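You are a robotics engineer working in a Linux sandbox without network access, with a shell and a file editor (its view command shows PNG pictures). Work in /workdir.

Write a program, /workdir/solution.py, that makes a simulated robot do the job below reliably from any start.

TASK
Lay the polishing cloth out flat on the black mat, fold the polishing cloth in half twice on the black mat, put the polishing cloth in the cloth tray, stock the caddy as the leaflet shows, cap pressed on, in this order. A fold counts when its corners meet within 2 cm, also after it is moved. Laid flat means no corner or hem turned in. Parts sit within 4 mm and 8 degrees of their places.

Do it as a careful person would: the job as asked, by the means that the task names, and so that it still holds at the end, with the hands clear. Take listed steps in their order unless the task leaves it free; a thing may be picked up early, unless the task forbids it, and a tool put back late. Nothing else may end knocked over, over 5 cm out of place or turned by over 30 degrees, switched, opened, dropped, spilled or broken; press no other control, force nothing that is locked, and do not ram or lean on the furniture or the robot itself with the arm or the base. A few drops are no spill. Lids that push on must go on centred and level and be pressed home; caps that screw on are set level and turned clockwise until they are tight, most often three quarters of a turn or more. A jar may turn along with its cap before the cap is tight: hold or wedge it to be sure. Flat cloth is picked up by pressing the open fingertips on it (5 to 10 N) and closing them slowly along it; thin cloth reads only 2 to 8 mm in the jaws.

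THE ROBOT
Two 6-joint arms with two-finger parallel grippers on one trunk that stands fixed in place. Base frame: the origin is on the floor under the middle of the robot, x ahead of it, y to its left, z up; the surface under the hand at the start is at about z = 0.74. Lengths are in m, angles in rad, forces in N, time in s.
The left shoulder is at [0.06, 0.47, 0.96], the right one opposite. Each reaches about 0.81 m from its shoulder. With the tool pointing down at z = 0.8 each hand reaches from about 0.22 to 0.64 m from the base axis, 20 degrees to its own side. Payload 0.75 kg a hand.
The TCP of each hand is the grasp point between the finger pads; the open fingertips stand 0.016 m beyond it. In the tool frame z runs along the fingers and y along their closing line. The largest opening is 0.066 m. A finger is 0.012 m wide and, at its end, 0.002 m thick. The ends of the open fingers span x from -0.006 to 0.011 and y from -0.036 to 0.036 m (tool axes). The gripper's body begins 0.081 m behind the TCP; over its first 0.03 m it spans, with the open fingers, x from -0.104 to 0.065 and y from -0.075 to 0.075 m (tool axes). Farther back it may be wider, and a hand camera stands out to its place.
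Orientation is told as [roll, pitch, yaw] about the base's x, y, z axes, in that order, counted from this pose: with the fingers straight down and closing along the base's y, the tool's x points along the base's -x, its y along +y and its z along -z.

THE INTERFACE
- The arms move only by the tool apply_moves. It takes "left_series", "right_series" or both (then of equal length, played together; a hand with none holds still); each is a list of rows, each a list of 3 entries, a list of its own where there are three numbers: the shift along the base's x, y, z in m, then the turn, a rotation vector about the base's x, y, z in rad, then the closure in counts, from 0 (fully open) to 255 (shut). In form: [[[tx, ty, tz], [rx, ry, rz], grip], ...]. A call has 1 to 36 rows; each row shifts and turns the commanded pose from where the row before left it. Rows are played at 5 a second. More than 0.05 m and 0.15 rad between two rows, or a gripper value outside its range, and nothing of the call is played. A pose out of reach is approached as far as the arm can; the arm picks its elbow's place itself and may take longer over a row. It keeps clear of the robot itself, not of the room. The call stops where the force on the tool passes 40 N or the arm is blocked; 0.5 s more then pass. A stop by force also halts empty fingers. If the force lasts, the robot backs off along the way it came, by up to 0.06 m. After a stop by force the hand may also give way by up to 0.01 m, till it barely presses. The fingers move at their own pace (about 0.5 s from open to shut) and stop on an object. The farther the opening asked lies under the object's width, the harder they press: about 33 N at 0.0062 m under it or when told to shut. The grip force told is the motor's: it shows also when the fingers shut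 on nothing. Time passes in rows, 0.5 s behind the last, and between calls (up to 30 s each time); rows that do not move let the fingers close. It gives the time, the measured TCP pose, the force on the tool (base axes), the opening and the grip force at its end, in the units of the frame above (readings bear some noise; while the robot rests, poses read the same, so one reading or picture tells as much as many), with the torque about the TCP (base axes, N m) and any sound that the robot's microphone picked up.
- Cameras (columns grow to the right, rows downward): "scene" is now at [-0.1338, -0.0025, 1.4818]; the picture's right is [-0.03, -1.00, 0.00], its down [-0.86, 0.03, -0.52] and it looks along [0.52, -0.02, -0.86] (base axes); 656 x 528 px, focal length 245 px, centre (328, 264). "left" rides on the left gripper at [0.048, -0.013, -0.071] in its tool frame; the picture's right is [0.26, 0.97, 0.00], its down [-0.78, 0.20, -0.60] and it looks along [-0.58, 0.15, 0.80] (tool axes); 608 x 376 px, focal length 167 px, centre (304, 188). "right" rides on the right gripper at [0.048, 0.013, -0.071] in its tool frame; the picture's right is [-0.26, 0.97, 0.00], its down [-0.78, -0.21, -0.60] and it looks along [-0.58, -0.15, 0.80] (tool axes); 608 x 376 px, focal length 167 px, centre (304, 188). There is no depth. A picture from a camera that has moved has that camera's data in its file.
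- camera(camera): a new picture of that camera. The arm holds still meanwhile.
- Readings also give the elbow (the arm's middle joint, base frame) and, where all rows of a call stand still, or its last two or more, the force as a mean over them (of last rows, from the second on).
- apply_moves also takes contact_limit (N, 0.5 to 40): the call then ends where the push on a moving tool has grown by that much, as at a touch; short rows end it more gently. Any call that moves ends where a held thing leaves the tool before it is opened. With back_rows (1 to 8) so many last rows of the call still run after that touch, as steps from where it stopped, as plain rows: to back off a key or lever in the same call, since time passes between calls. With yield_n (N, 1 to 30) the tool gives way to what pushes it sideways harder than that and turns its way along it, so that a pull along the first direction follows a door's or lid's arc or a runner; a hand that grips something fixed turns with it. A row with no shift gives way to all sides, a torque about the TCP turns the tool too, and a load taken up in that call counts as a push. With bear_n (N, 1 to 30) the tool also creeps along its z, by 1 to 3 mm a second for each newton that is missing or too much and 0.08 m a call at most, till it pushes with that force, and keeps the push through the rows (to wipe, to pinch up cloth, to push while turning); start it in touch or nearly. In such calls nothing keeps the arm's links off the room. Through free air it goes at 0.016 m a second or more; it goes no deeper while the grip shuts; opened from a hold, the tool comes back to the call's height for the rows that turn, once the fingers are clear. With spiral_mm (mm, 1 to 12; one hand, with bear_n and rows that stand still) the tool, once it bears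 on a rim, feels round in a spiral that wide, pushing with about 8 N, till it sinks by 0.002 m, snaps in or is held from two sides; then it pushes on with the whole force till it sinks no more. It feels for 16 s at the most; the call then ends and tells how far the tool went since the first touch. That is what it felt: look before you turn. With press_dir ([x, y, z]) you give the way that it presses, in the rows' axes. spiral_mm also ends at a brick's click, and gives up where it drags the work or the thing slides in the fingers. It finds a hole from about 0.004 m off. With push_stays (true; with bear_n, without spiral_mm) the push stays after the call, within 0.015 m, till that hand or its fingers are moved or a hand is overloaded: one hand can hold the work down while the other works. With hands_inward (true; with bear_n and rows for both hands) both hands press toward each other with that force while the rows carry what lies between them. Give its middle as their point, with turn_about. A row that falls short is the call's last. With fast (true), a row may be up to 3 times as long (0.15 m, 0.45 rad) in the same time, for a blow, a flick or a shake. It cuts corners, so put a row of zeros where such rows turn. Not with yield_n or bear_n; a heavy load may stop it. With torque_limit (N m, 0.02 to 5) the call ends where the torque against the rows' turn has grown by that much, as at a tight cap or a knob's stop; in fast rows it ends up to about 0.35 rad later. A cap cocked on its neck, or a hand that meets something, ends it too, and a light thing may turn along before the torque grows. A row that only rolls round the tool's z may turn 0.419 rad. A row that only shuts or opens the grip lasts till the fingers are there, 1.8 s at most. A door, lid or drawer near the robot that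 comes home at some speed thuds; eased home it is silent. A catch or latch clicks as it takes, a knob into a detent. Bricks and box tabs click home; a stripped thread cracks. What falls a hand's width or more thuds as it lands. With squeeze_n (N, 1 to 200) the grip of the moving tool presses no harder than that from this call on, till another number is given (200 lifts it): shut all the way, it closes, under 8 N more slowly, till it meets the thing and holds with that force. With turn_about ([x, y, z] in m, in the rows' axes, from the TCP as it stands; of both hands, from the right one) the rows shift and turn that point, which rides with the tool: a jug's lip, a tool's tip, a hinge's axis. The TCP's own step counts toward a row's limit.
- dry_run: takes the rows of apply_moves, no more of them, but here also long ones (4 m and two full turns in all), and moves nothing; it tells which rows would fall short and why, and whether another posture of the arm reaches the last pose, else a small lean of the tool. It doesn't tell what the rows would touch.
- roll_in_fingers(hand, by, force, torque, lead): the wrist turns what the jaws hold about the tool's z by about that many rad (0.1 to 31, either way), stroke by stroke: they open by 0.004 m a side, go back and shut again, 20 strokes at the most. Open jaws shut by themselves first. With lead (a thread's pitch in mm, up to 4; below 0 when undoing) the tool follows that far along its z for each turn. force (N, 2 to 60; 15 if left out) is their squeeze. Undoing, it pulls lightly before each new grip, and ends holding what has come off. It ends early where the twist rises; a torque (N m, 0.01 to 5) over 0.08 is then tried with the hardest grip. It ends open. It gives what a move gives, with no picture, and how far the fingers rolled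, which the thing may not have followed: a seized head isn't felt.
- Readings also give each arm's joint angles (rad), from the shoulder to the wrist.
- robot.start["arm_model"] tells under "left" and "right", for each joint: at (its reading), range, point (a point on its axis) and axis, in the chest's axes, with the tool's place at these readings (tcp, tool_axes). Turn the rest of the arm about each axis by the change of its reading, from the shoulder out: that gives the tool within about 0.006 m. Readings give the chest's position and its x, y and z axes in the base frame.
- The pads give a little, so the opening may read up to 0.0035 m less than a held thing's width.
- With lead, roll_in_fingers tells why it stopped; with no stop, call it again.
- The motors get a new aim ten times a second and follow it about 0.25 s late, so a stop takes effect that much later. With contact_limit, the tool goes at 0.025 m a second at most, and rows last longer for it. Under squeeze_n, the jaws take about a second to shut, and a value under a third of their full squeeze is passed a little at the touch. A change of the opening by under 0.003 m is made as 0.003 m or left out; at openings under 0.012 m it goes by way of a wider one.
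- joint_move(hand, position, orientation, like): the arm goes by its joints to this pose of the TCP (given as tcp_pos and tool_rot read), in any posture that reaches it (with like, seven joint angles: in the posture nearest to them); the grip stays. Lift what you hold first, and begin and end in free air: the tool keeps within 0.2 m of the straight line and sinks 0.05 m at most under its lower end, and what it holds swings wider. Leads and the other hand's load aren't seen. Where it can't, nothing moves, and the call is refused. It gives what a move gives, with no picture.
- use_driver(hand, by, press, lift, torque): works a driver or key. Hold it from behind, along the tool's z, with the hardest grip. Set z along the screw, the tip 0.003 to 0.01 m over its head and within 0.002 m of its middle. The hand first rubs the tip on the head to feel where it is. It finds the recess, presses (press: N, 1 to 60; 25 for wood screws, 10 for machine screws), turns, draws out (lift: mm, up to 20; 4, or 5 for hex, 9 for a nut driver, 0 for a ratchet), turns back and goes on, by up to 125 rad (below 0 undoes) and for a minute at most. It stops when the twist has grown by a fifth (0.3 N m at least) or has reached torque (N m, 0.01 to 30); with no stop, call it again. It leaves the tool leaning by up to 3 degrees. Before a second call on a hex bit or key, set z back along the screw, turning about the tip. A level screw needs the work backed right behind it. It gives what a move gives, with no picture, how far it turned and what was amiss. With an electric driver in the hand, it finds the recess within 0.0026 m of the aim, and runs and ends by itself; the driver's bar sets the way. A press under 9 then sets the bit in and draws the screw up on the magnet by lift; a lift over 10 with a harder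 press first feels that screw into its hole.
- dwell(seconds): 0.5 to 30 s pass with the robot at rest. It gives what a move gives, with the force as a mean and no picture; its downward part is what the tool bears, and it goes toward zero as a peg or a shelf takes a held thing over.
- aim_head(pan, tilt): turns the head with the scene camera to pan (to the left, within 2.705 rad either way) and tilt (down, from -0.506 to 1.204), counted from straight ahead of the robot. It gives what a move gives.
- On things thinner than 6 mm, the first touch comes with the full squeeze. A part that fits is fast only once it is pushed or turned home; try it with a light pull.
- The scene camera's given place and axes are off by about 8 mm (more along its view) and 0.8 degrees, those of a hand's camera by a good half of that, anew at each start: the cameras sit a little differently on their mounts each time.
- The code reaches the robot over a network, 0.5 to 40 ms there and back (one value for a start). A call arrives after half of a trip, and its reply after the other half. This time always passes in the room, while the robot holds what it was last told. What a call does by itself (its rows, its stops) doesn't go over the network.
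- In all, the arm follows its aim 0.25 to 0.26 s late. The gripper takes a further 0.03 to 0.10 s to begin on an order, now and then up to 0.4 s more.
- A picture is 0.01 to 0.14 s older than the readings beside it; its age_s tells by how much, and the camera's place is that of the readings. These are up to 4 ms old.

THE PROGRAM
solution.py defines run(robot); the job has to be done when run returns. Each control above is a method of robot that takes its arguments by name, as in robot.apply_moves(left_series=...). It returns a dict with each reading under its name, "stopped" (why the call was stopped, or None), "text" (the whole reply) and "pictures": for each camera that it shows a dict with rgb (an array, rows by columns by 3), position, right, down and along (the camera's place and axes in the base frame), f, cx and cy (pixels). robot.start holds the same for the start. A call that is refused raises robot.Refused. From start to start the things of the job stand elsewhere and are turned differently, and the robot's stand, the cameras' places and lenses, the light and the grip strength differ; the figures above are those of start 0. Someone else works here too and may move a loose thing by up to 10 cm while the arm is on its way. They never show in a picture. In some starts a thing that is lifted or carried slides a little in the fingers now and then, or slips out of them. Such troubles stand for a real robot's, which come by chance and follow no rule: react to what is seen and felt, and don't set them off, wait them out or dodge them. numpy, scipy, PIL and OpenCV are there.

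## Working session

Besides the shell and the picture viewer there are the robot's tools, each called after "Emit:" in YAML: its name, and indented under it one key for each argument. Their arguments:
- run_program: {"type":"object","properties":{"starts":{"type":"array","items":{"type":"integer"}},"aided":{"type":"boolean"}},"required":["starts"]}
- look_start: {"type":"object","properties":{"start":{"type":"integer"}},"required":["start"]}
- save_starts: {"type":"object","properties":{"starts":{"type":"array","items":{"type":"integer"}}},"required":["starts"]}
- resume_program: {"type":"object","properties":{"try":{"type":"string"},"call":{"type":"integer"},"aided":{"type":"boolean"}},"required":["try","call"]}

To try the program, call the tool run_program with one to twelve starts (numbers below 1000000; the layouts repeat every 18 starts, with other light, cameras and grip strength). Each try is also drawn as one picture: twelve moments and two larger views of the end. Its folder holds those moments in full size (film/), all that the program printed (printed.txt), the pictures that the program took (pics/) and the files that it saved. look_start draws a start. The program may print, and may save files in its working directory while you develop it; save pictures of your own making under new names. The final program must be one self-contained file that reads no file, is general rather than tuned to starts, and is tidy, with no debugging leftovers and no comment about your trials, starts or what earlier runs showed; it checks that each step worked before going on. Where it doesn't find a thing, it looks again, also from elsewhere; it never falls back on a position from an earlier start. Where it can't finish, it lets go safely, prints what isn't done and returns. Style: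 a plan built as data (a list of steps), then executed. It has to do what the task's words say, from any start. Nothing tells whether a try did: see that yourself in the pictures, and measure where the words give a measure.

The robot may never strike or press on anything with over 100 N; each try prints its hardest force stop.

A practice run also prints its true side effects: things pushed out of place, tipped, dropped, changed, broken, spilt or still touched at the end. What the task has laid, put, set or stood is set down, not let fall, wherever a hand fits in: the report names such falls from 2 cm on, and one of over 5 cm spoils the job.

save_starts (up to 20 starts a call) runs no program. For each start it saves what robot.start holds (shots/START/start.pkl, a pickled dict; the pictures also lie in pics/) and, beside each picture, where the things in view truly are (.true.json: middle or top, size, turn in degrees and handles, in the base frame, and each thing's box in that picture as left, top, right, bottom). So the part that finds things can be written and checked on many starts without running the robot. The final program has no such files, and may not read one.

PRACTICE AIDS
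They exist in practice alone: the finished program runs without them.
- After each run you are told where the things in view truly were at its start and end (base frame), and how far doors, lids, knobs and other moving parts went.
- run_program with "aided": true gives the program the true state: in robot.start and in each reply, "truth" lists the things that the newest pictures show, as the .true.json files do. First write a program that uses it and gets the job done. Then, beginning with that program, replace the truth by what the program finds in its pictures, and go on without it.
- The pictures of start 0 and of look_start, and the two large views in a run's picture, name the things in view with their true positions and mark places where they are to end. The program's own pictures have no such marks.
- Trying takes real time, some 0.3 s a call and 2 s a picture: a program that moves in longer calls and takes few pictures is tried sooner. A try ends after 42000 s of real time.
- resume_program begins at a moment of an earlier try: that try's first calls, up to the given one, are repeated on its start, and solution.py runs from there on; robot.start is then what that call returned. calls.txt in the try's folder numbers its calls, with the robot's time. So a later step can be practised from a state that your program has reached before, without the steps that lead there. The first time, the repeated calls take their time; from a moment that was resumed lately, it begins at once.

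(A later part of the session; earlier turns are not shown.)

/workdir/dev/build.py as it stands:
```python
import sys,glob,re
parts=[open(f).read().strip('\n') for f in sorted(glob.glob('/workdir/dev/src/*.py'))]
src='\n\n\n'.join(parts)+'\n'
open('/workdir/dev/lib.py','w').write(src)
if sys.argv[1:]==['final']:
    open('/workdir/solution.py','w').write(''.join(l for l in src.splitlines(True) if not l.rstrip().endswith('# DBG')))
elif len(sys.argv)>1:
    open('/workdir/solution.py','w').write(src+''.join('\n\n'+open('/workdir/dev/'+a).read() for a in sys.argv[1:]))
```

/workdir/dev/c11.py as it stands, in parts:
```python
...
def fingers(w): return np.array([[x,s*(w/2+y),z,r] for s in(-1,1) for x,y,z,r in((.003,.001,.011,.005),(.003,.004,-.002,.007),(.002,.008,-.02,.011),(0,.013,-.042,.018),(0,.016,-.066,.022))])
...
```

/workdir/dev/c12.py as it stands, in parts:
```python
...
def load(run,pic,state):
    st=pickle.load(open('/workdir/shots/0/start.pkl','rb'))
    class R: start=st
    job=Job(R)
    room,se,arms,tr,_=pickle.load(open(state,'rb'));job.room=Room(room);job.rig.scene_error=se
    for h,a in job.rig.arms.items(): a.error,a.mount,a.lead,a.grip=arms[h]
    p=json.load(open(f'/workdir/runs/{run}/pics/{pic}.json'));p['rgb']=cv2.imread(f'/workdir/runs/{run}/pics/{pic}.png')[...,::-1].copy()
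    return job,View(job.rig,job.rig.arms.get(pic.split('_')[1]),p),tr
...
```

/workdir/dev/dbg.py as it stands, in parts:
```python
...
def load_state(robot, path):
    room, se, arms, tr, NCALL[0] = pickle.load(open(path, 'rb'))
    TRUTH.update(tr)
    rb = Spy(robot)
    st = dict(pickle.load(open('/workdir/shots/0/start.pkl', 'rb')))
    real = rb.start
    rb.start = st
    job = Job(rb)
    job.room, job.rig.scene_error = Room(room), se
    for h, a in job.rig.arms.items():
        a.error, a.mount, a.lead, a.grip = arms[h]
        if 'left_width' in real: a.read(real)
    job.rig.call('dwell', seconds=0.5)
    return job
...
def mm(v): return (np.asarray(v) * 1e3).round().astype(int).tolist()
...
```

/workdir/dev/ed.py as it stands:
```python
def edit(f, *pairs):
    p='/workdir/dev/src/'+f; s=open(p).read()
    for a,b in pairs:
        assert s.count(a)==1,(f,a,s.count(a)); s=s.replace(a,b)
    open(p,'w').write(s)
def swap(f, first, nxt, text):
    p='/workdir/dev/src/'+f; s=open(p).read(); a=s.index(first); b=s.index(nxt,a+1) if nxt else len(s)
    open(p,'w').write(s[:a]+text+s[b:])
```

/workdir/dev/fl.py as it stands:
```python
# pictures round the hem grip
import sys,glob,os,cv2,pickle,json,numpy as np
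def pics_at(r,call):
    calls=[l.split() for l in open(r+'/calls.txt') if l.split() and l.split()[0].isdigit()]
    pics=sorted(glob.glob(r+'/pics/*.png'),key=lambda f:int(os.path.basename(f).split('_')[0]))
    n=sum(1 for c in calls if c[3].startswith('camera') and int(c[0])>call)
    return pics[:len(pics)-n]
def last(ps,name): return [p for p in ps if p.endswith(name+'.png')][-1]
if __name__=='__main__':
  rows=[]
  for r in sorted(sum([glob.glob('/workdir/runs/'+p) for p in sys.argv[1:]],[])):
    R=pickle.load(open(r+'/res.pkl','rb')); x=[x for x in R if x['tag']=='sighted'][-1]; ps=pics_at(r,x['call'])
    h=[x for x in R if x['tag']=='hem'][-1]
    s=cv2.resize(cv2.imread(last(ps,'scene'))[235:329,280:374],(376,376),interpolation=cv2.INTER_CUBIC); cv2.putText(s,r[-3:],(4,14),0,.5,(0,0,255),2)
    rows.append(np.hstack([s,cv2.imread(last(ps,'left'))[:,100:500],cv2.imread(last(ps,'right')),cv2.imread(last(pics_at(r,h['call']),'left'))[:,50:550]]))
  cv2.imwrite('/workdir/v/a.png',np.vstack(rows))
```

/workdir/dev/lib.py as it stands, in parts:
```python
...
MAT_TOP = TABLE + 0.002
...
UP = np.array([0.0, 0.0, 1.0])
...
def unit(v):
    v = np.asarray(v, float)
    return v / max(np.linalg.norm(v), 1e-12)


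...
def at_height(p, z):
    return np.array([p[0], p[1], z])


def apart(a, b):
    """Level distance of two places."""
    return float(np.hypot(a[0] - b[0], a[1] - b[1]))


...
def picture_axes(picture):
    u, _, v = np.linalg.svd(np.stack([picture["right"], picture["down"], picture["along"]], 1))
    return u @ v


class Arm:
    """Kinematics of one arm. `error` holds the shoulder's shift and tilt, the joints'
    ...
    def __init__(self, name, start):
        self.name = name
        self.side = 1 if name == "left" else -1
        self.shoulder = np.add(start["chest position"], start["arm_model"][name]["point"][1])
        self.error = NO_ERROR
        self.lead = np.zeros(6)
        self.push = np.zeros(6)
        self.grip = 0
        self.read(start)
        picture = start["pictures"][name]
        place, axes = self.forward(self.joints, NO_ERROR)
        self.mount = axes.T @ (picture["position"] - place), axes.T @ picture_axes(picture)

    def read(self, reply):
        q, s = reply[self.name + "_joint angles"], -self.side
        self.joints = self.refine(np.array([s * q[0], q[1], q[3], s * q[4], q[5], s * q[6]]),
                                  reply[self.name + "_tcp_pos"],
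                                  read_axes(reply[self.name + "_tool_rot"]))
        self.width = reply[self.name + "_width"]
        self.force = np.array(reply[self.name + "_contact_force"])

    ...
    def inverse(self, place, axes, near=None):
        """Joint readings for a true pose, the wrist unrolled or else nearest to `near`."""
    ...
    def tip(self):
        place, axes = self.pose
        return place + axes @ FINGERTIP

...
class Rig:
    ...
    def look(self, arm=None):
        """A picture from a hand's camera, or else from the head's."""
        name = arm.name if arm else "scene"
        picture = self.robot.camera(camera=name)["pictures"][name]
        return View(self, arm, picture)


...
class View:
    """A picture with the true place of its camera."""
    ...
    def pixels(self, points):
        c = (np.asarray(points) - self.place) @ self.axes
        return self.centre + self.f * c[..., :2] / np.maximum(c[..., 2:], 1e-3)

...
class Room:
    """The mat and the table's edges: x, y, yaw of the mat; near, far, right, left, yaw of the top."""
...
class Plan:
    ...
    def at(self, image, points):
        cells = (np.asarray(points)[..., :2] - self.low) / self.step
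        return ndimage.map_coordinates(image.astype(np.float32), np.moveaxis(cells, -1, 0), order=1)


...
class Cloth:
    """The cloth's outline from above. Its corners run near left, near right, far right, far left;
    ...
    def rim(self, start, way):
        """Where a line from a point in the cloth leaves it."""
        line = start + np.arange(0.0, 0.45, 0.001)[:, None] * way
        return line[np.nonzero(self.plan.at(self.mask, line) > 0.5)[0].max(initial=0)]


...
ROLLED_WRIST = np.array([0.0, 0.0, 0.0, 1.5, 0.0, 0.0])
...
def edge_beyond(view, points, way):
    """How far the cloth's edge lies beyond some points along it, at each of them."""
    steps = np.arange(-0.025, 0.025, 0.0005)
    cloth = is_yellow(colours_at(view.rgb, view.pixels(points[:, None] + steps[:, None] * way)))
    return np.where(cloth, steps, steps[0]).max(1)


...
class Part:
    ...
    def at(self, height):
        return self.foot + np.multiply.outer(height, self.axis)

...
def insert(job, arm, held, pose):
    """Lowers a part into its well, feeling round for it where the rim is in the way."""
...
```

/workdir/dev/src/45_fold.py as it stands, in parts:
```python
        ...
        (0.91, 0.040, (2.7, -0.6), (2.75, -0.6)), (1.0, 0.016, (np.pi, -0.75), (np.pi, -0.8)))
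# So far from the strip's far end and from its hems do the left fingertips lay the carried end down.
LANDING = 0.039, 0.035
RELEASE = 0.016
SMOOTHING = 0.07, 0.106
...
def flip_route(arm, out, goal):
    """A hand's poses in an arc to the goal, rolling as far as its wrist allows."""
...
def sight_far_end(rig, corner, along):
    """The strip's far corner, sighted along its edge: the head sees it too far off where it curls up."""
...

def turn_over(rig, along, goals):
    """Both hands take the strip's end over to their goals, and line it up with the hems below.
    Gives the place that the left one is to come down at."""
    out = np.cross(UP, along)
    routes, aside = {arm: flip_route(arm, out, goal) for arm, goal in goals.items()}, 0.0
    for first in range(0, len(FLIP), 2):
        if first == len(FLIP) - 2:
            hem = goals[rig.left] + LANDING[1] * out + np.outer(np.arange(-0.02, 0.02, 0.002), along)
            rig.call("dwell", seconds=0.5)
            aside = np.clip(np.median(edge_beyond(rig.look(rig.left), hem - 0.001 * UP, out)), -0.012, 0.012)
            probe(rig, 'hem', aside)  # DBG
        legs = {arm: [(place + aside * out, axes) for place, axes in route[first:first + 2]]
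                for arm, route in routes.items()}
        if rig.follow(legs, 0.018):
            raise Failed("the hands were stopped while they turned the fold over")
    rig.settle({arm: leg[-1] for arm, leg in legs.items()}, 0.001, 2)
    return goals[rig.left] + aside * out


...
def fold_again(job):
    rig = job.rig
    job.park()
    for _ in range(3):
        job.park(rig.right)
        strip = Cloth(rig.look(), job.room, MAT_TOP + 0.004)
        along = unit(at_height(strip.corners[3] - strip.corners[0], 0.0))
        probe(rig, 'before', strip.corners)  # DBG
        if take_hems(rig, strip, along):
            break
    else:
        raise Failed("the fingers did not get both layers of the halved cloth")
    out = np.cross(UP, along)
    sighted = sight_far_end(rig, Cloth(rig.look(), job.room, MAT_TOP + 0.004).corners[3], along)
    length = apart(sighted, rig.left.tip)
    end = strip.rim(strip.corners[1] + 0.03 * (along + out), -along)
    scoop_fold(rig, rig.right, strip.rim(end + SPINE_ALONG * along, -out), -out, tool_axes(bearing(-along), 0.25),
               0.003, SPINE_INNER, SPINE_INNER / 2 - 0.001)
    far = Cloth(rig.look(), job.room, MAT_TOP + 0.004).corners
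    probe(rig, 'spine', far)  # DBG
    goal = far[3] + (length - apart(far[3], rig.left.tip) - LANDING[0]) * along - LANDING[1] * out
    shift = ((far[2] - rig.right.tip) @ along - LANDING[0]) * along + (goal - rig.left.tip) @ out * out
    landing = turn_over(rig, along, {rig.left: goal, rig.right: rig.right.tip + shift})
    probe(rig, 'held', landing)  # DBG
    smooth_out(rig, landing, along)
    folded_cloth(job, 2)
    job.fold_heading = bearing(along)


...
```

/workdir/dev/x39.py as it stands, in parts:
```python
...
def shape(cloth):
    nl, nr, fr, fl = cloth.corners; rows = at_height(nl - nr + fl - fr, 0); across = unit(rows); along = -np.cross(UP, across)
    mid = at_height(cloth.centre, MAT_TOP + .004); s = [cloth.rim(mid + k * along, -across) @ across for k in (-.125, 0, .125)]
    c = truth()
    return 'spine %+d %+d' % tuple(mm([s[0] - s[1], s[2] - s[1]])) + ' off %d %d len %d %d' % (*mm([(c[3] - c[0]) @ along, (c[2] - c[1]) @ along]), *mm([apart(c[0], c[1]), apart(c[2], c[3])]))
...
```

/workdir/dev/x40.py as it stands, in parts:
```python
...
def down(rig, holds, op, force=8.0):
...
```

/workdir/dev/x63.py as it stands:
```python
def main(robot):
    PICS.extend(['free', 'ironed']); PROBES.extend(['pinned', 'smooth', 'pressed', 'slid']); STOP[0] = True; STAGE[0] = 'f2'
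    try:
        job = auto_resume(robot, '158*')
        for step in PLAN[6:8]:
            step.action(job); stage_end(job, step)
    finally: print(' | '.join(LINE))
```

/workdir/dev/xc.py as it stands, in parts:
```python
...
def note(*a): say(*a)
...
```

View /workdir/v/a.png

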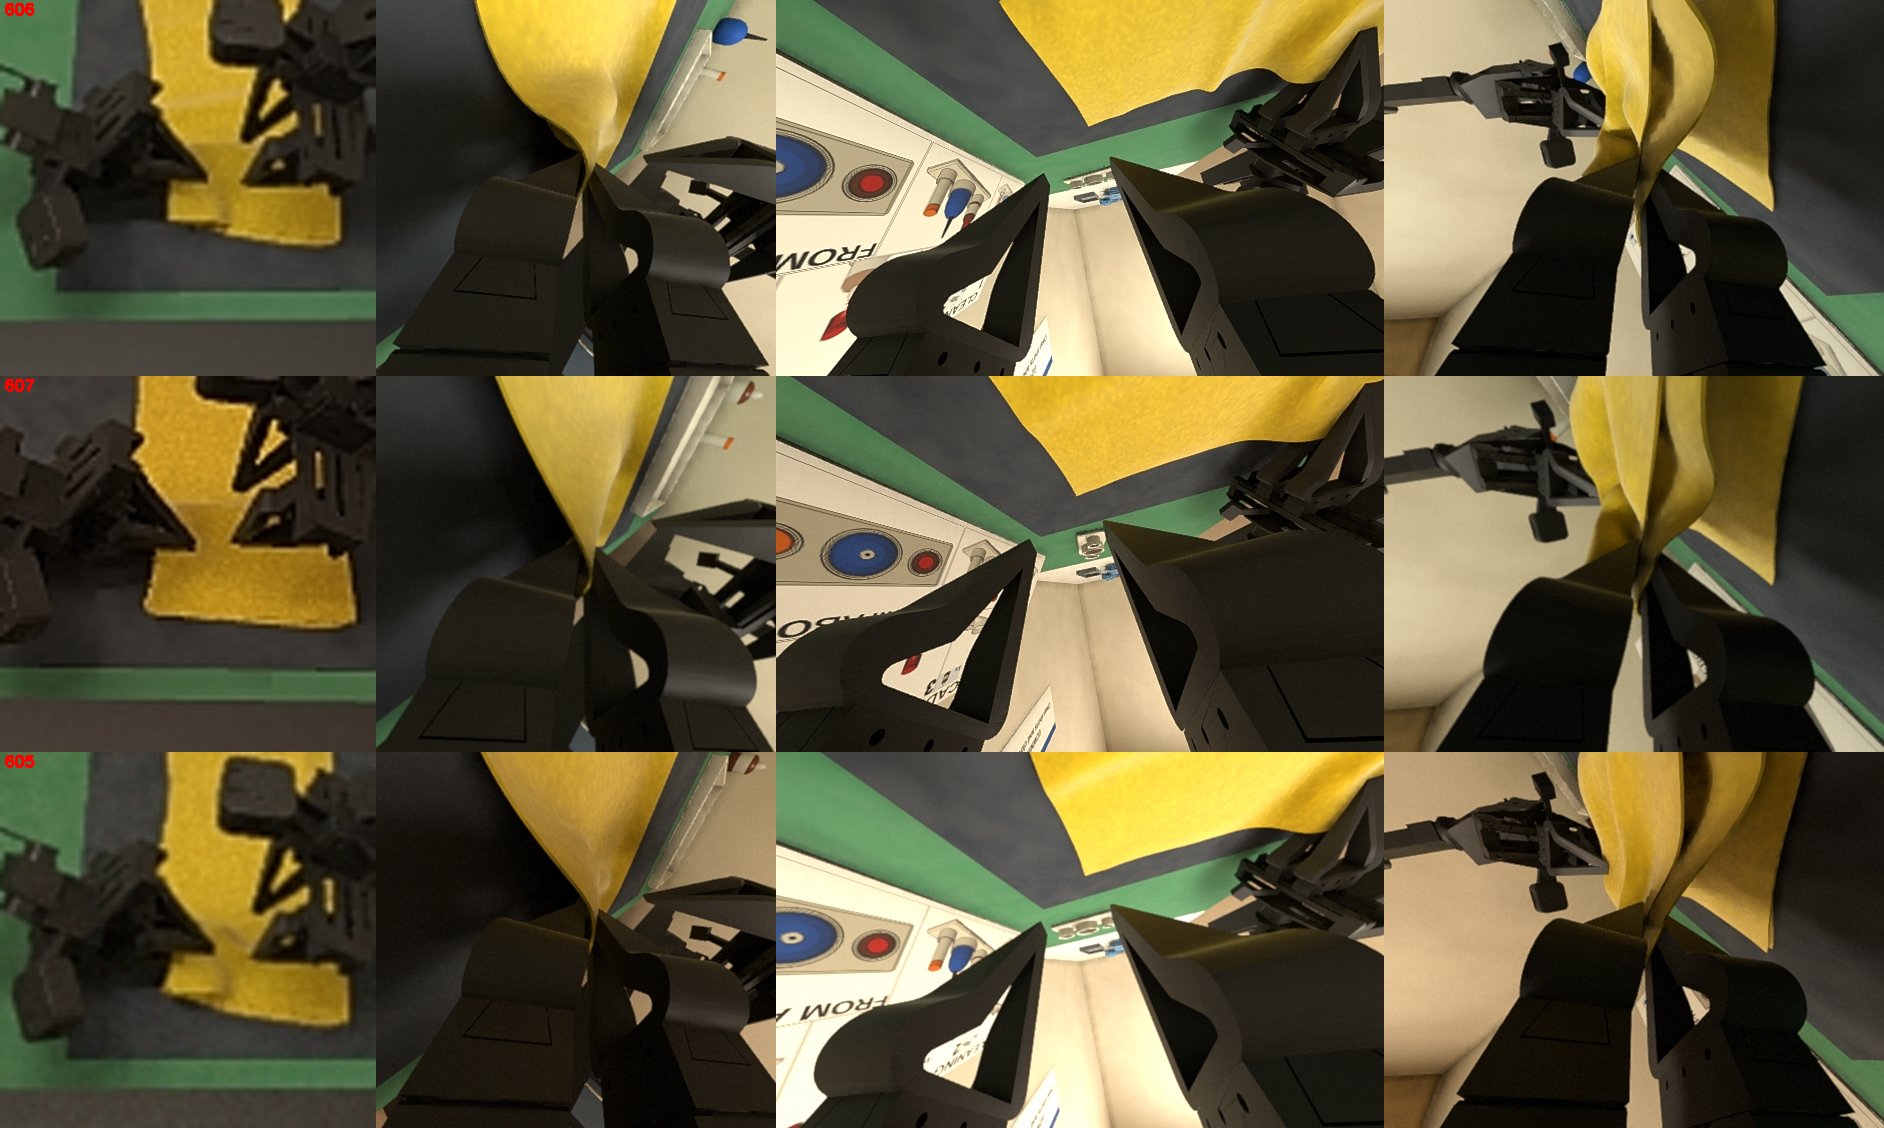

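```bash
cd /workdir && cat > dev/r21.py <<'EOF'
# head measurement of the flap against the final error
import sys,glob,pickle,json,cv2,numpy as np,types
sys.path.insert(0,'/workdir/dev')
from lib import *
from fl import pics_at,last
def view(f,se):
    j=json.load(open(f[:-4]+'.json')); j['rgb']=cv2.imread(f)[...,::-1].copy()
    return View(types.SimpleNamespace(scene_error=se),None,j)
rows=[]
for d in sorted(sum([glob.glob('runs/'+p) for p in sys.argv[1:]],[])):
    R=pickle.load(open(d+'/res.pkl','rb'))
    g=lambda tag,st=None:[r for r in R if r['tag']==tag and (st is None or r['stage']==st)]
    if not g('end','f2') or not g('held'): continue
    room,se=pickle.load(open(glob.glob(d+'/state*.pkl')[0],'rb'))[:2]; room=Room(room)
    f,si,s,h,e=g('front')[-1],g('sighted')[-1],g('spine')[-1],g('held')[-1],g('end','f2')[-1]
    al=f['extra'][3]; out=np.cross(UP,al); M=np.array([al,out,UP]).T*1e3
    c=lambda r:r['c'][[1,2,3,0]]@M
    row=[]
    for x in (si,s):
        cl=Cloth(view(last(pics_at(d,x['call']),'scene'),se),room,MAT_TOP+.004); tip=at_height(x['L'],MAT_TOP+.004)
        row+=list(((cl.corners[0]-tip)@M)[:2])+[(cl.rim(tip-k*out,-al)-tip)@al*1e3 for k in (.01,.035)]
    row+=list(c(s)[2]-s['L']@M)+list((c(e)[2]-h['extra']@M)[:2])+list((c(e)[3]-h['extra']@M)[:2])+list((c(e)[:2].mean(0)-h['extra']@M)[:2])
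    rows.append(row); print(d[5:8],d[-3:],' '.join('%5.0f'%v for v in row))
print('       ',' '.join('%5s'%v for v in 'cx cy e10 e35 cx2 cy2 e10 e35 L3x L3y L3z eL3x eL3y eL4x eL4y lowx lowy'.split()))
a=np.array(rows); print('mean   ',' '.join('%5.1f'%v for v in a.mean(0))); print('sd     ',' '.join('%5.1f'%v for v in a.std(0)))
for n,t in (('L3x',a[:,8]),('L3y',a[:,9]),('topx',(a[:,11]+a[:,13])/2),('eL3y',a[:,12]),('errx',(a[:,11]+a[:,13])/2-a[:,15]),('erry',a[:,12]-a[:,16])):
    print('%-7s'%n,' '.join('%5.2f'%np.corrcoef(t,a[:,k])[0,1] for k in range(a.shape[1])),'sd %.1f'%t.std())
np.save('/tmp/a.npy',a)
EOF
python3 dev/r21.py '157*' '158*' '161*'
```

```text
157 546   -37    29   -42   -45   -36    31   -42   -45   -47    31     3    43    37    42    28    50    37
157 547   -31    27   -40   -44   -32    28   -39   -45   -46    28    10    39    49    43    38    40    56
157 548   -33    28   -37   -41   -34    29   -38   -40   -40    28    -4    46    57    46    47    52    74
157 550   -34    30   -40   -45   -34    31   -39   -39   -45    30     5    40    45    44    37    42    50
157 557   -38    28   -46   -48   -37    29   -47   -48   -49    28    11    41    45    48    39    47    41
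157 558   -33    28   -41   -46   -33    23   -35   -33   -48    25    12    40    36    48    16    42    34
157 560   -29    27   -39   -46   -29    28   -40   -45   -43    30    11    35    41    37    34    41    35
157 575   -29    27   -38   -46   -29    27   -40   -46   -42    28     8    34    39    42    25    41    35
157 576   -33    34   -43   -47   -35    34   -44   -46   -42    33     3    40    39    49    32    47    34
157 578   -26    31   -40   -47   -28    32   -41   -43   -43    29    11    28    52    36    36    46    45
157 594   -35    26   -34   -42   -34    28   -37   -40   -41    28     0    33    45    42    26    44    55
157 596   -21    24   -32   -41   -26    22   -35   -34   -36    24    17    26    45    40    29    38    56
158 597   -30    36   -44   -49   -32    37   -46   -48   -43    32     4    37    45    45    39    45    34
158 598   -30    33   -41   -46   -32    32   -43   -46   -40    31    11    36    36    44    33    47    34
158 599   -39    28   -43   -47   -39    29   -44   -47   -48    30     3    44    36    43    25    44    36
158 600   -34    26   -38   -42   -34    23   -35   -37   -47    23     7    33    38    37    29    38    37
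158 601   -35    30   -43   -46   -37    30   -42   -41   -43    33     8    42    42    51    33    43    37
158 602   -38    29   -42   -45   -38    26   -40   -41   -49    26     8    42    42    41    32    39    38
158 603   -27    31   -38   -43   -32    28   -37   -36   -44    28     4    39    40    47    23    45    38
158 604   -29    30   -38   -45   -30    29   -40   -45   -43    29    11    33    40    34    34    40    35
158 605   -34    24   -38   -41   -34    26   -38   -42   -43    25     3    35    42    41    32    36    46
158 606   -28    29   -36   -44   -31    27   -38   -42   -45    28     8    33    42    37    27    45    44
158 607   -48    30   -50   -51   -46    31   -44   -45   -55    30    -2    49    36    52    28    35    36
158 608   -24    29   -36   -42   -29    29   -39   -44   -42    30     8    36    43    38    35    43    40
161 605   -31    35   -43   -48   -33    34   -44   -47   -41    33     8    27    47    32    51    39    35
           cx    cy   e10   e35   cx2   cy2   e10   e35   L3x   L3y   L3z  eL3x  eL3y  eL4x  eL4y  lowx  lowy
mean    -32.2  29.0 -40.1 -45.1 -33.5  29.0 -40.3 -42.6 -44.2  28.8   6.7  37.3  42.3  42.4  32.3  42.8  41.7
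sd        5.3   3.0   3.8   2.6   4.2   3.5   3.3   4.2   3.6   2.7   4.7   5.6   5.1   5.1   7.2   4.1   9.7
L3x      0.78  0.02  0.70  0.50  0.76  0.03  0.27  0.14  1.00  0.09  0.26 -0.66  0.40 -0.37  0.27  0.20  0.34 sd 3.6
L3y     -0.10  0.78 -0.48 -0.59 -0.14  0.91 -0.74 -0.64  0.09  1.00 -0.21  0.18  0.07  0.16  0.43  0.39 -0.28 sd 2.7
topx    -0.68  0.07 -0.58 -0.30 -0.74  0.13 -0.29 -0.03 -0.55  0.18 -0.54  0.94 -0.21  0.93 -0.19  0.24  0.00 sd 5.0
eL3y     0.28 -0.00  0.25  0.25  0.29  0.15  0.05  0.00  0.40  0.07 -0.08 -0.21  1.00 -0.19  0.72  0.24  0.77 sd 5.1
errx    -0.68 -0.19 -0.52 -0.27 -0.72 -0.14 -0.08  0.09 -0.63 -0.12 -0.30  0.66 -0.36  0.68 -0.28 -0.51 -0.14 sd 5.7
erry     0.01  0.64 -0.53 -0.68 -0.00  0.50 -0.56 -0.48 -0.19  0.46  0.30 -0.14 -0.36 -0.17  0.08 -0.09 -0.87 sd 6.7
```

```bash
cd /workdir && python3 - <<'EOF'
import numpy as np
np.set_printoptions(precision=2,suppress=True,linewidth=200)
a=np.load('/tmp/a.npy')
V0=[0,4,5,6,7,8]+list(range(12,25))
Lx=np.r_[[44]*12,[39]*13]; Ly=np.r_[[36]*12,[35]*13]
ex=(a[:,11]+a[:,13])/2-a[:,15]+Lx   # the landing that would have been right
ey=a[:,12]-a[:,16]+Ly
for name,t,sel,cols in (('x all',ex,slice(None),([4],[0],[0,4],[4,5])),('x V0',ex,V0,([4],[0])),('y V0',ey,V0,([5],[1],[1,5],[4,5]))):
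    for c in cols:
        A=np.c_[np.ones(len(a)),a[:,c]][sel]; k=np.linalg.lstsq(A,t[sel],rcond=None)[0]
        print(name,c,k,'mean %.1f sd %.1f -> %.1f'%(t[sel].mean(),t[sel].std(),(t[sel]-A@k).std()))
print((ex+a[:,4])[V0].round(),(ex+a[:,4])[V0].mean()); print((ey-a[:,5])[V0].round(),(ey-a[:,5])[V0].mean())
EOF
```

```text
x all [4] [11.02 -0.82] mean 38.4 sd 5.7 -> 4.6
x all [0] [16.77 -0.67] mean 38.4 sd 5.7 -> 4.5
x all [0, 4] [17.45 -0.73  0.07] mean 38.4 sd 5.7 -> 4.5
x all [4, 5] [22.69 -0.87 -0.47] mean 38.4 sd 5.7 -> 4.3
x V0 [4] [ 5.61 -0.96] mean 38.3 sd 5.9 -> 4.4
x V0 [0] [11.51 -0.81] mean 38.3 sd 5.9 -> 4.1
y V0 [5] [18.38  0.69] mean 38.5 sd 4.0 -> 3.1
y V0 [1] [12.35  0.89] mean 38.5 sd 4.0 -> 2.9
y V0 [1, 5] [12.35  0.71  0.18] mean 38.5 sd 4.0 -> 2.9
y V0 [4, 5] [26.6   0.25  0.7 ] mean 38.5 sd 4.0 -> 2.9
[ 0.  4. 12. 10. 12.  6.  4.  0. -0.  2.  5.  3.  5.  2.  7. -2.  8.  3. -4.] 4.112386080411951
[ 5. 11. 15. 14. 13.  7.  9.  6.  6. 12. 10. 13.  9. 11.  5.  6.  5.  8. 13.] 9.253336283754958
```

```bash
cd /workdir && cat > dev/r22.py <<'EOF'
# far corner seen by the left camera during the flip
import sys,glob,pickle,json,cv2,numpy as np,types
sys.path.insert(0,'/workdir/dev')
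from lib import *
from fl import pics_at,last
ST=pickle.load(open('/workdir/shots/0/start.pkl','rb'))
def view(f,state,hand=None,near=None):
    j=json.load(open(f[:-4]+'.json')); j['rgb']=cv2.imread(f)[...,::-1].copy(); arm=None
    if hand:
        arm=Arm(hand,ST); arm.mount=state[2][hand][1]; ax=picture_axes(j)@arm.mount[1].T
        arm.joints=arm.inverse(np.array(j['position'])-ax@arm.mount[0],ax,near); arm.error=state[2][hand][0]
    return View(types.SimpleNamespace(scene_error=state[1]),arm,j)
if __name__=='__main__':
  rows=[]
  for d in sorted(sum([glob.glob('runs/'+p) for p in sys.argv[1:]],[])):
    R=pickle.load(open(d+'/res.pkl','rb'))
    g=lambda tag,st=None:[r for r in R if r['tag']==tag and (st is None or r['stage']==st)]
    state=pickle.load(open(glob.glob(d+'/state*.pkl')[0],'rb'))
    f,hm,h,e=g('front')[-1],g('hem')[-1],g('held')[-1],g('end','f2')[-1]
    al=f['extra'][3]; out=np.cross(UP,al); M=np.array([al,out,UP]).T*1e3
    v=view(last(pics_at(d,hm['call']),'left'),state,'left',ROLLED_WRIST)
    ly=.041 if d[-3:] in '547 548 550 578 594 596' else .0355
    edge=at_height(h['extra'],MAT_TOP+.003)+.042*al+np.outer(ly-np.arange(.006,.022,.002),out)
    b=np.median(edge_beyond(v,edge,al))*1e3+42
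    c=lambda r:r['c'][[1,2,3,0]]@M-h['extra']@M
    rows.append([b,c(h)[:2,0].mean(),c(e)[:2,0].mean(),c(e)[2:,0].mean()]); print(d[-3:],np.round(rows[-1]),c(h)[:2,2].round())
  b=np.array(rows); a=np.load('/tmp/a.npy'); t=b[:,3]-b[:,2]
  print(np.corrcoef(b.T)[0].round(2),b.std(0).round(1),b.mean(0).round(1))
  for A in (np.c_[a[:,0]],np.c_[a[:,0],b[:,0]],np.c_[a[:,0],b[:,1]],np.c_[a[:,0],b[:,0],np.arange(25)<12],np.c_[a[:,0],np.arange(25)<12]):
    A=np.c_[np.ones(len(a)),A]; k=np.linalg.lstsq(A,t,rcond=None)[0]; print(k.round(2),(t-A@k).std().round(1))
EOF
python3 dev/r22.py '157*' '158*' '161*'
```

```text
546 [33. 49. 50. 43.] [-3. -1.]
547 [25. 40. 40. 41.] [-3. -1.]
548 [26. 42. 52. 46.] [-3. -1.]
550 [17. 42. 42. 42.] [-3.  0.]
557 [34. 45. 47. 45.] [-3.  4.]
558 [51. 41. 42. 44.] [-3.  6.]
560 [46. 41. 41. 36.] [-3.  4.]
575 [53. 42. 41. 38.] [-3.  5.]
576 [54. 46. 47. 44.] [-3.  6.]
578 [46. 46. 46. 32.] [-3.  4.]
594 [17. 45. 44. 38.] [-3.  5.]
596 [49. 41. 38. 33.] [-3.  6.]
597 [17. 43. 45. 41.] [-3.  0.]
598 [17. 46. 47. 40.] [-3.  1.]
599 [17. 44. 44. 43.] [-3.  0.]
600 [32. 40. 38. 35.] [-3.  0.]
601 [17. 38. 43. 47.] [-3.  0.]
602 [17. 39. 39. 41.] [-3. -1.]
603 [17. 42. 45. 43.] [-3. -1.]
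604 [17. 45. 40. 34.] [-3.  0.]
605 [39. 36. 36. 38.] [-3.  0.]
606 [17. 42. 45. 35.] [-3. -1.]
607 [17. 32. 35. 51.] [-3. -1.]
608 [17. 42. 43. 37.] [-3. -1.]
605 [34. 45. 39. 30.] [-3.  0.]
[ 1.    0.13 -0.06 -0.24] [13.5  3.6  4.1  5. ] [29.  42.3 42.8 39.8]
[-26.24  -0.72] 4.1
[-26.36  -0.72   0.  ] 4.1
[24.27 -0.48 -1.01] 2.4
[-27.13  -0.74   0.05  -2.18] 4.0
[-25.15  -0.71  -1.36] 4.1
```

```bash
cd /workdir && cat > /tmp/o.py <<'EOF'
import sys; sys.path.insert(0,'/workdir/dev')
from r22 import *
ims=[]
for d in ['runs/158_start597','runs/158_start607','runs/157_start558','runs/157_start575','runs/157_start594','runs/157_start546']:
    R=pickle.load(open(d+'/res.pkl','rb'))
    g=lambda tag,st=None:[r for r in R if r['tag']==tag and (st is None or r['stage']==st)]
    state=pickle.load(open(glob.glob(d+'/state*.pkl')[0],'rb')); hm=g('hem')[-1]
    v=view(last(pics_at(d,hm['call']),'left'),state,'left',ROLLED_WRIST); im=v.rgb[...,::-1].copy()
    print(((v.place-hm['c'][1])*1e3).round(), v.joints.round(2))
    for k,p in enumerate(v.pixels(np.r_[hm['c'][[1,2,3,0]],[hm['L']],[hm['c'][1]-[0,.02,0]]])): cv2.circle(im,tuple(int(x) for x in p),3,[(0,0,255),(255,0,0),(0,255,0),(255,0,255),(255,255,255),(0,0,128)][k],1)
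    ims.append(im)
cv2.imwrite('v/a.png',np.vstack([np.hstack(ims[:3]),np.hstack(ims[3:])]))
EOF
python3 /tmp/o.py
```

```text
[-139.   35.   53.] [-0.61  0.89  1.62  0.86 -0.83 -1.23]
[-136.   39.   54.] [-0.63  0.87  1.66  0.82 -0.91 -1.18]
[-146.   39.   59.] [-0.6   0.87  1.65  0.8  -0.83 -1.17]
[-140.   35.   62.] [-0.64  0.88  1.64  0.8  -0.79 -1.1 ]
[-147.   32.   58.] [-0.6   0.87  1.66  0.82 -0.86 -1.18]
[-149.   28.   58.] [-0.64  0.87  1.68  0.82 -0.85 -1.09]
```

View /workdir/v/a.png

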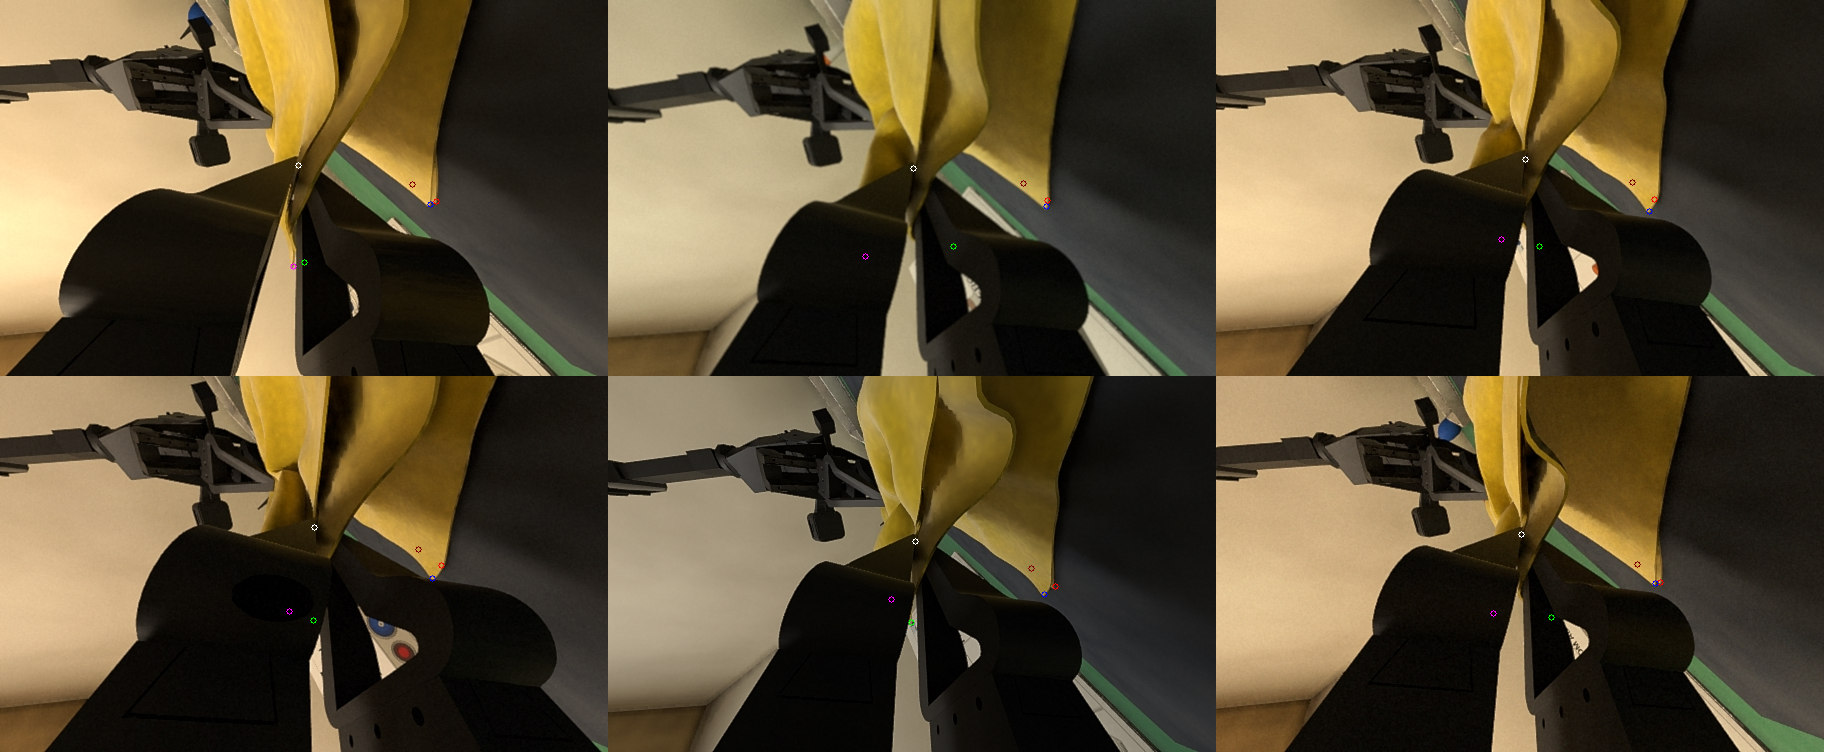

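```bash
cd /workdir && cat > dev/r23.py <<'EOF'
import sys,glob,pickle,numpy as np
np.set_printoptions(precision=1,suppress=True,linewidth=200)
rows=[]
for d in sorted(sum([glob.glob('runs/'+p) for p in sys.argv[1:]],[])):
    R=pickle.load(open(d+'/res.pkl','rb'))
    g=lambda tag,st=None:[r for r in R if r['tag']==tag and (st is None or r['stage']==st)]
    seq=[g('sighted')[-1],g('spine')[-1],g('hem')[-1],g('held')[-1],g('end','f2')[-1]]
    low=np.array([r['c'][[1,2]].mean(0)[:2]*1e3 for r in seq])
    far=seq[1]['extra'][3]-seq[0]['extra'][1]
    row=np.r_[np.diff(low,axis=0).ravel(),(seq[1]['L']-seq[0]['L'])[:2]*1e3,far[:2]*1e3,(seq[1]['R']-seq[1]['L'])[:2]*1e3,(seq[3]['R']-seq[3]['L'])[:2]*1e3]; rows.append(row)
    print(d[-3:],' '.join('%4.0f'%v+(' |' if k%2 else '') for k,v in enumerate(row)))
print('    scoop | ->hem | ->held | ->end | Ltip scoop | head diff | R-L spine | R-L held'); print(np.mean(rows,0)); print(np.std(rows,0))
EOF
python3 dev/r23.py '157*' '158*' '161*'
```

```text
546    0    0 |    0    0 |    3    0 |    1   -3 |   -3   -0 |    0    0 |   -0  -88 |   19  -86 |
547   -0  -17 |   -2    2 |   -1    4 |   -1    8 |   -5   -1 |    0  -18 |    9  -80 |   10  -78 |
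548    0   -1 |    2   -0 |   -6    6 |    9   18 |   -5   -1 |   -1    0 |    5  -85 |   30  -77 |
550   -3   -9 |   -1   -1 |    2    1 |    1    5 |   -2   -3 |   -3   -8 |   -4  -78 |   10  -76 |
557    0   -1 |    2   -1 |    1    1 |    2    4 |   -3    0 |    0    0 |   -2  -89 |   20  -85 |
558   -2   -5 |    0    1 |   -2    2 |    1   -6 |   -5   -1 |   -4   -4 |   -2  -84 |   20  -83 |
560   -2  -11 |    0    0 |    3    1 |    0   -2 |   -3   -3 |   -3  -13 |    2  -85 |   11  -83 |
575   -1   -8 |    1    1 |   -1    1 |   -1   -3 |   -5   -2 |   -1   -9 |   -0  -87 |   18  -87 |
576   -1   -0 |    0    0 |    0    1 |    1   -3 |   -5   -2 |    2   -5 |    1  -86 |   14  -86 |
578    0    0 |    1    0 |    1    2 |   -1    1 |   -5   -1 |   -1   -1 |    2  -85 |   26  -82 |
594    1   -2 |    0    0 |   -0    3 |   -1    5 |   -6   -1 |    0   -4 |   -0  -87 |   20  -86 |
596   -2  -10 |   -1    1 |   -1    3 |   -4   10 |   -6   -2 |   -3   -9 |    0  -86 |    8  -83 |
597   -2   -0 |    1   -2 |    3    2 |    1   -4 |   -4   -1 |   -7    2 |    4  -79 |   13  -80 |
598    1   -1 |    0    0 |    1    2 |    1   -4 |   -4   -1 |   -7    7 |   -1  -83 |   11  -83 |
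599    0    0 |    3    0 |    2    1 |    0   -1 |   -2    0 |    2    0 |    2  -91 |   16  -89 |
600    0   -1 |    0   -1 |   -1    0 |   -1   -1 |   -4   -1 |    0   -1 |    0  -82 |   24  -80 |
601   -5   -7 |    1   -0 |    1    3 |    5   -1 |   -4   -0 |   -4   -7 |    6  -82 |    4  -81 |
602   -1   -3 |   -0   -0 |   -2    2 |    1   -3 |   -5   -1 |   -1   -3 |    1  -84 |   19  -83 |
603    0    0 |    0    0 |    1    1 |    2   -2 |   -5   -1 |    1   -2 |    9  -83 |   26  -82 |
604   -1  -12 |    6   -1 |    3    2 |   -5   -1 |   -6   -1 |   -2  -15 |   -0  -81 |    8  -82 |
605    2  -11 |   -0    1 |   -6    4 |   -0    3 |   -6   -2 |   -3   -4 |    1  -84 |   22  -81 |
606    1   -1 |    1    0 |   -3    3 |    3   -1 |   -5   -1 |    0    0 |    1  -87 |   32  -84 |
607   -5  -14 |    0   -0 |    1    1 |    3   -2 |   -2   -3 |    1  -18 |   -4  -82 |    9  -81 |
608    0    0 |   -0    1 |    1    2 |    1   -2 |   -5   -2 |    0   -1 |    2  -88 |   23  -85 |
605   -2   -5 |    1   -0 |    5    2 |   -6   -1 |   -5   -1 |   -4   -5 |   -1  -86 |    9  -86 |
    scoop | ->hem | ->held | ->end | Ltip scoop | head diff | R-L spine | R-L held
[ -0.9  -4.8   0.6  -0.1   0.3   2.    0.5   0.5  -4.5  -1.3  -1.5  -4.7   1.3 -84.4  16.7 -82.8]
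[1.7 5.1 1.4 0.8 2.5 1.4 3.  5.2 1.2 0.8 2.4 6.1 3.3 3.1 7.4 3.1]
```

```bash
cd /workdir/dev && python3 - <<'EOF'
from ed import *
edit('45_fold.py',
("""# So far from the strip's far end and from its hems do the left fingertips lay the carried end down.
LANDING = 0.039, 0.035
""", """# The corner that the left hand holds reaches along the strip and out from it: at least and at most so far
# from the fingertips, and so much farther when it lies flat than when it stands up along the fingers.
FLAP_LIMITS = (0.034, 0.033), (0.054, 0.045)
FLAP_SPREAD = 0.010, 0.009
"""),
("def turn_over(rig, along, goals):", "def turn_over(rig, along, corner, flap):"),
('''    """Both hands take the strip's end over to their goals, and line it up with the hems below.
    Gives the place that the left one is to come down at."""
    out = np.cross(UP, along)
    routes, aside = {arm: flip_route(arm, out, goal) for arm, goal in goals.items()}, 0.0
''', '''    """Both hands take the strip's end over to its far corner, and line it up with the hems below.
    Gives the place that the left one is to come down at."""
    out, aside = np.cross(UP, along), 0.0
    landing = at_height(corner - flap @ [along, out], rig.left.tip[2])
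    way, crease = unit(landing - rig.left.tip), (landing + rig.left.tip) / 2
    routes = {arm: flip_route(arm, out, arm.tip + 2 * (crease - arm.tip) @ way * way + LEAD * (arm.side < 0) * way) for arm in rig.arms.values()}
'''),
("hem = goals[rig.left] + LANDING[1] * out + np.outer(np.arange(-0.02, 0.02, 0.002), along)", "hem = corner - np.outer(np.arange(0.02, 0.06, 0.002), along)"),
("return goals[rig.left] + aside * out", "return landing + aside * out"),
("""    sighted = sight_far_end(rig, Cloth(rig.look(), job.room, MAT_TOP + 0.004).corners[3], along)
    length = apart(sighted, rig.left.tip)
""", """    near, _, _, far = Cloth(rig.look(), job.room, MAT_TOP + 0.004).corners
    flap = np.clip([-along, out] @ (near - rig.left.tip) + FLAP_SPREAD, *FLAP_LIMITS)
    note('flap', *mm(flap))  # DBG
    sighted = sight_far_end(rig, far, along)
"""),
("""    goal = far[3] + (length - apart(far[3], rig.left.tip) - LANDING[0]) * along - LANDING[1] * out
    shift = ((far[2] - rig.right.tip) @ along - LANDING[0]) * along + (goal - rig.left.tip) @ out * out
    landing = turn_over(rig, along, {rig.left: goal, rig.right: rig.right.tip + shift})
""", """    landing = turn_over(rig, along, sighted + (far[3] - sighted) @ out * out, flap)
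"""))
s=open('x63.py').read(); open('x63.py','w').write('LEAD = 0.0\n'+s.replace('LEAD = 0.0\n',''))
EOF
cd /workdir; python3 dev/build.py dbg.py xh.py xc.py x63.py
```

```text
(no output)
```

Emit:
resume_program:
  try: "158_start605"
  call: 134
  aided: true

```text
start 605: the program ran to its end; ended at 397 s after 160 calls; force stops 0; side effects: none; picture: runs/162_start605/film.png
truly, at the start (base frame, m): polishing cloth middle [0.35, 0.292, 0.74], its own corners [[0.216, 0.469, 0.741], [0.188, 0.169, 0.713], [0.475, 0.123, 0.742], [0.516, 0.422, 0.741]], 100% lying open; black mat top [0.455, -0.1, 0.742], turned -90.0 degrees; cloth tray top [0.373, -0.461, 0.744], turned -88.0 degrees; cleaning caddy middle [0.615, 0.242, 0.756], turned -178.0 degrees; dropper bottle middle [0.527, -0.577, 0.78], turned 100.0 degrees; dust blower middle [0.695, -0.478, 0.797], turned -38.0 degrees; swab tube middle [0.597, -0.456, 0.78], turned -54.0 degrees; dropper cap middle [0.632, -0.402, 0.75], turned -170.0 degrees; cloth tray middle [0.373, -0.461, 0.752], turned -88.0 degrees
truly, at the end (base frame, m): polishing cloth middle [0.37, -0.44, 0.753], its own corners [[0.305, -0.376, 0.748], [0.299, -0.363, 0.741], [0.302, -0.358, 0.744], [0.304, -0.371, 0.745]], 26% lying open; black mat top [0.455, -0.1, 0.742], turned -90.0 degrees; cloth tray top [0.372, -0.59, 0.744], turned -90.0 degrees; cleaning caddy middle [0.615, 0.242, 0.756], turned -178.0 degrees; dropper bottle middle [0.527, -0.577, 0.78], turned 100.0 degrees; dust blower middle [0.695, -0.478, 0.797], turned -38.0 degrees; swab tube middle [0.597, -0.456, 0.78], turned -54.0 degrees; dropper cap middle [0.632, -0.402, 0.75], turned -170.0 degrees; cloth tray middle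 [0.372, -0.59, 0.752], turned -90.0 degrees
t-3/8 | dz-2.5 | s0.1 | flap 45 37 | f2@264 x 6 -3 1 y -2 -2 -13 W15 | w3.2
ERR Failed("the cloth's corners do not meet") ['main:2612', 'put_in_tray:1588', 'folded_cloth:1280']
```

```bash
cd /workdir; python3 dev/st.py '162*' free,ironed | grep -v " tow"; python3 dev/r23.py '162*' | head -1; python3 dev/r16.py '162*' | head -1
```

```text
605 lifted [329.  -1. 775.] [224.  54.   1.] [229.  51.   4.] [-42.  30.  35.] [-35.  31.  33.]
605 sighted [328.  -2. 761.] [224.  55.   1.] [229.  52.   4.] [-41.  32.  18.] [-34.  33.  17.]
605  spine [323.  -5. 760.] [228.  41.   1.] [234.  39.   4.] [-43.  30.  21.] [-36.  32.  19.]
605    hem [471.   2. 802.] [84. 35.  1.] [89. 33.  4.] [32. 30. 84.] [ 7. 27. 97.]
605   held [511.  -1. 758.] [44. 40.  1.] [50. 38.  4.] [40. 25. 31.] [35. 18. 42.]
605 pinned [512.  -1. 751.] [42. 41.  1.] [48. 39.  3.] [37. 30. 21.] [35. 23. 31.]
605 pressed [512.  -0. 751.] [42. 40.  1.] [48. 38.  3.] [37. 29. 21.] [34. 23. 32.]
605   slid [512.  -1. 751.] [42. 39.  1.] [48. 37.  3.] [37. 30. 21.] [37. 19. 30.]
605 smooth [512.  -0. 751.] [42. 40.  1.] [48. 38.  3.] [38. 27. 24.] [39. 16. 32.]
605   free [510.  41. 791.] [43. -1.  1.] [49. -4.  3.] [40. -5.  5.] [ 43. -17.  10.]
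605 pressed [529.   5. 751.] [22. 35.  1.] [28. 32.  4.] [19. 31.  5.] [22. 20.  9.]
605   slid [526.  11. 751.] [22. 34.  1.] [28. 32.  4.] [18. 32.  5.] [22. 21.  8.]
605 ironed [529.  22. 762.] [21. 20.  1.] [27. 18.  3.] [18. 18.  5.] [22.  7.  8.]
605    end [529.  22. 762.] [21. 20.  1.] [27. 18.  3.] [18. 18.  5.] [22.  7.  8.]
605 picked [ 196.  441. 1011.] [ 353. -398.    1.] [ 360. -400.    3.] [ 350. -401.    5.] [ 355. -412.    7.]
605   -1  -17 |    3    0 |    0    2 |   -5    4 |   -5   -3 |   -6  -13 |    1  -85 |    3  -83 |
f2: top-low, L4-L3, L2-L1 | pick | tow | tray | w
numpy/_core/fromnumeric.py:3860: RuntimeWarning: Mean of empty slice.
  return _methods._mean(a, axis=axis, dtype=dtype,
numpy/_core/_methods.py:144: RuntimeWarning: invalid value encountered in scalar divide
  ret = ret.dtype.type(ret / rcount)
numpy/_core/_methods.py:222: RuntimeWarning: Degrees of freedom <= 0 for slice
  ret = _var(a, axis=axis, dtype=dtype, out=out, ddof=ddof,
numpy/_core/_methods.py:180: RuntimeWarning: invalid value encountered in divide
  arrmean = um.true_divide(arrmean, div, out=arrmean,
numpy/_core/_methods.py:214: RuntimeWarning: invalid value encountered in scalar divide
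  ret = ret.dtype.type(ret / rcount)
```

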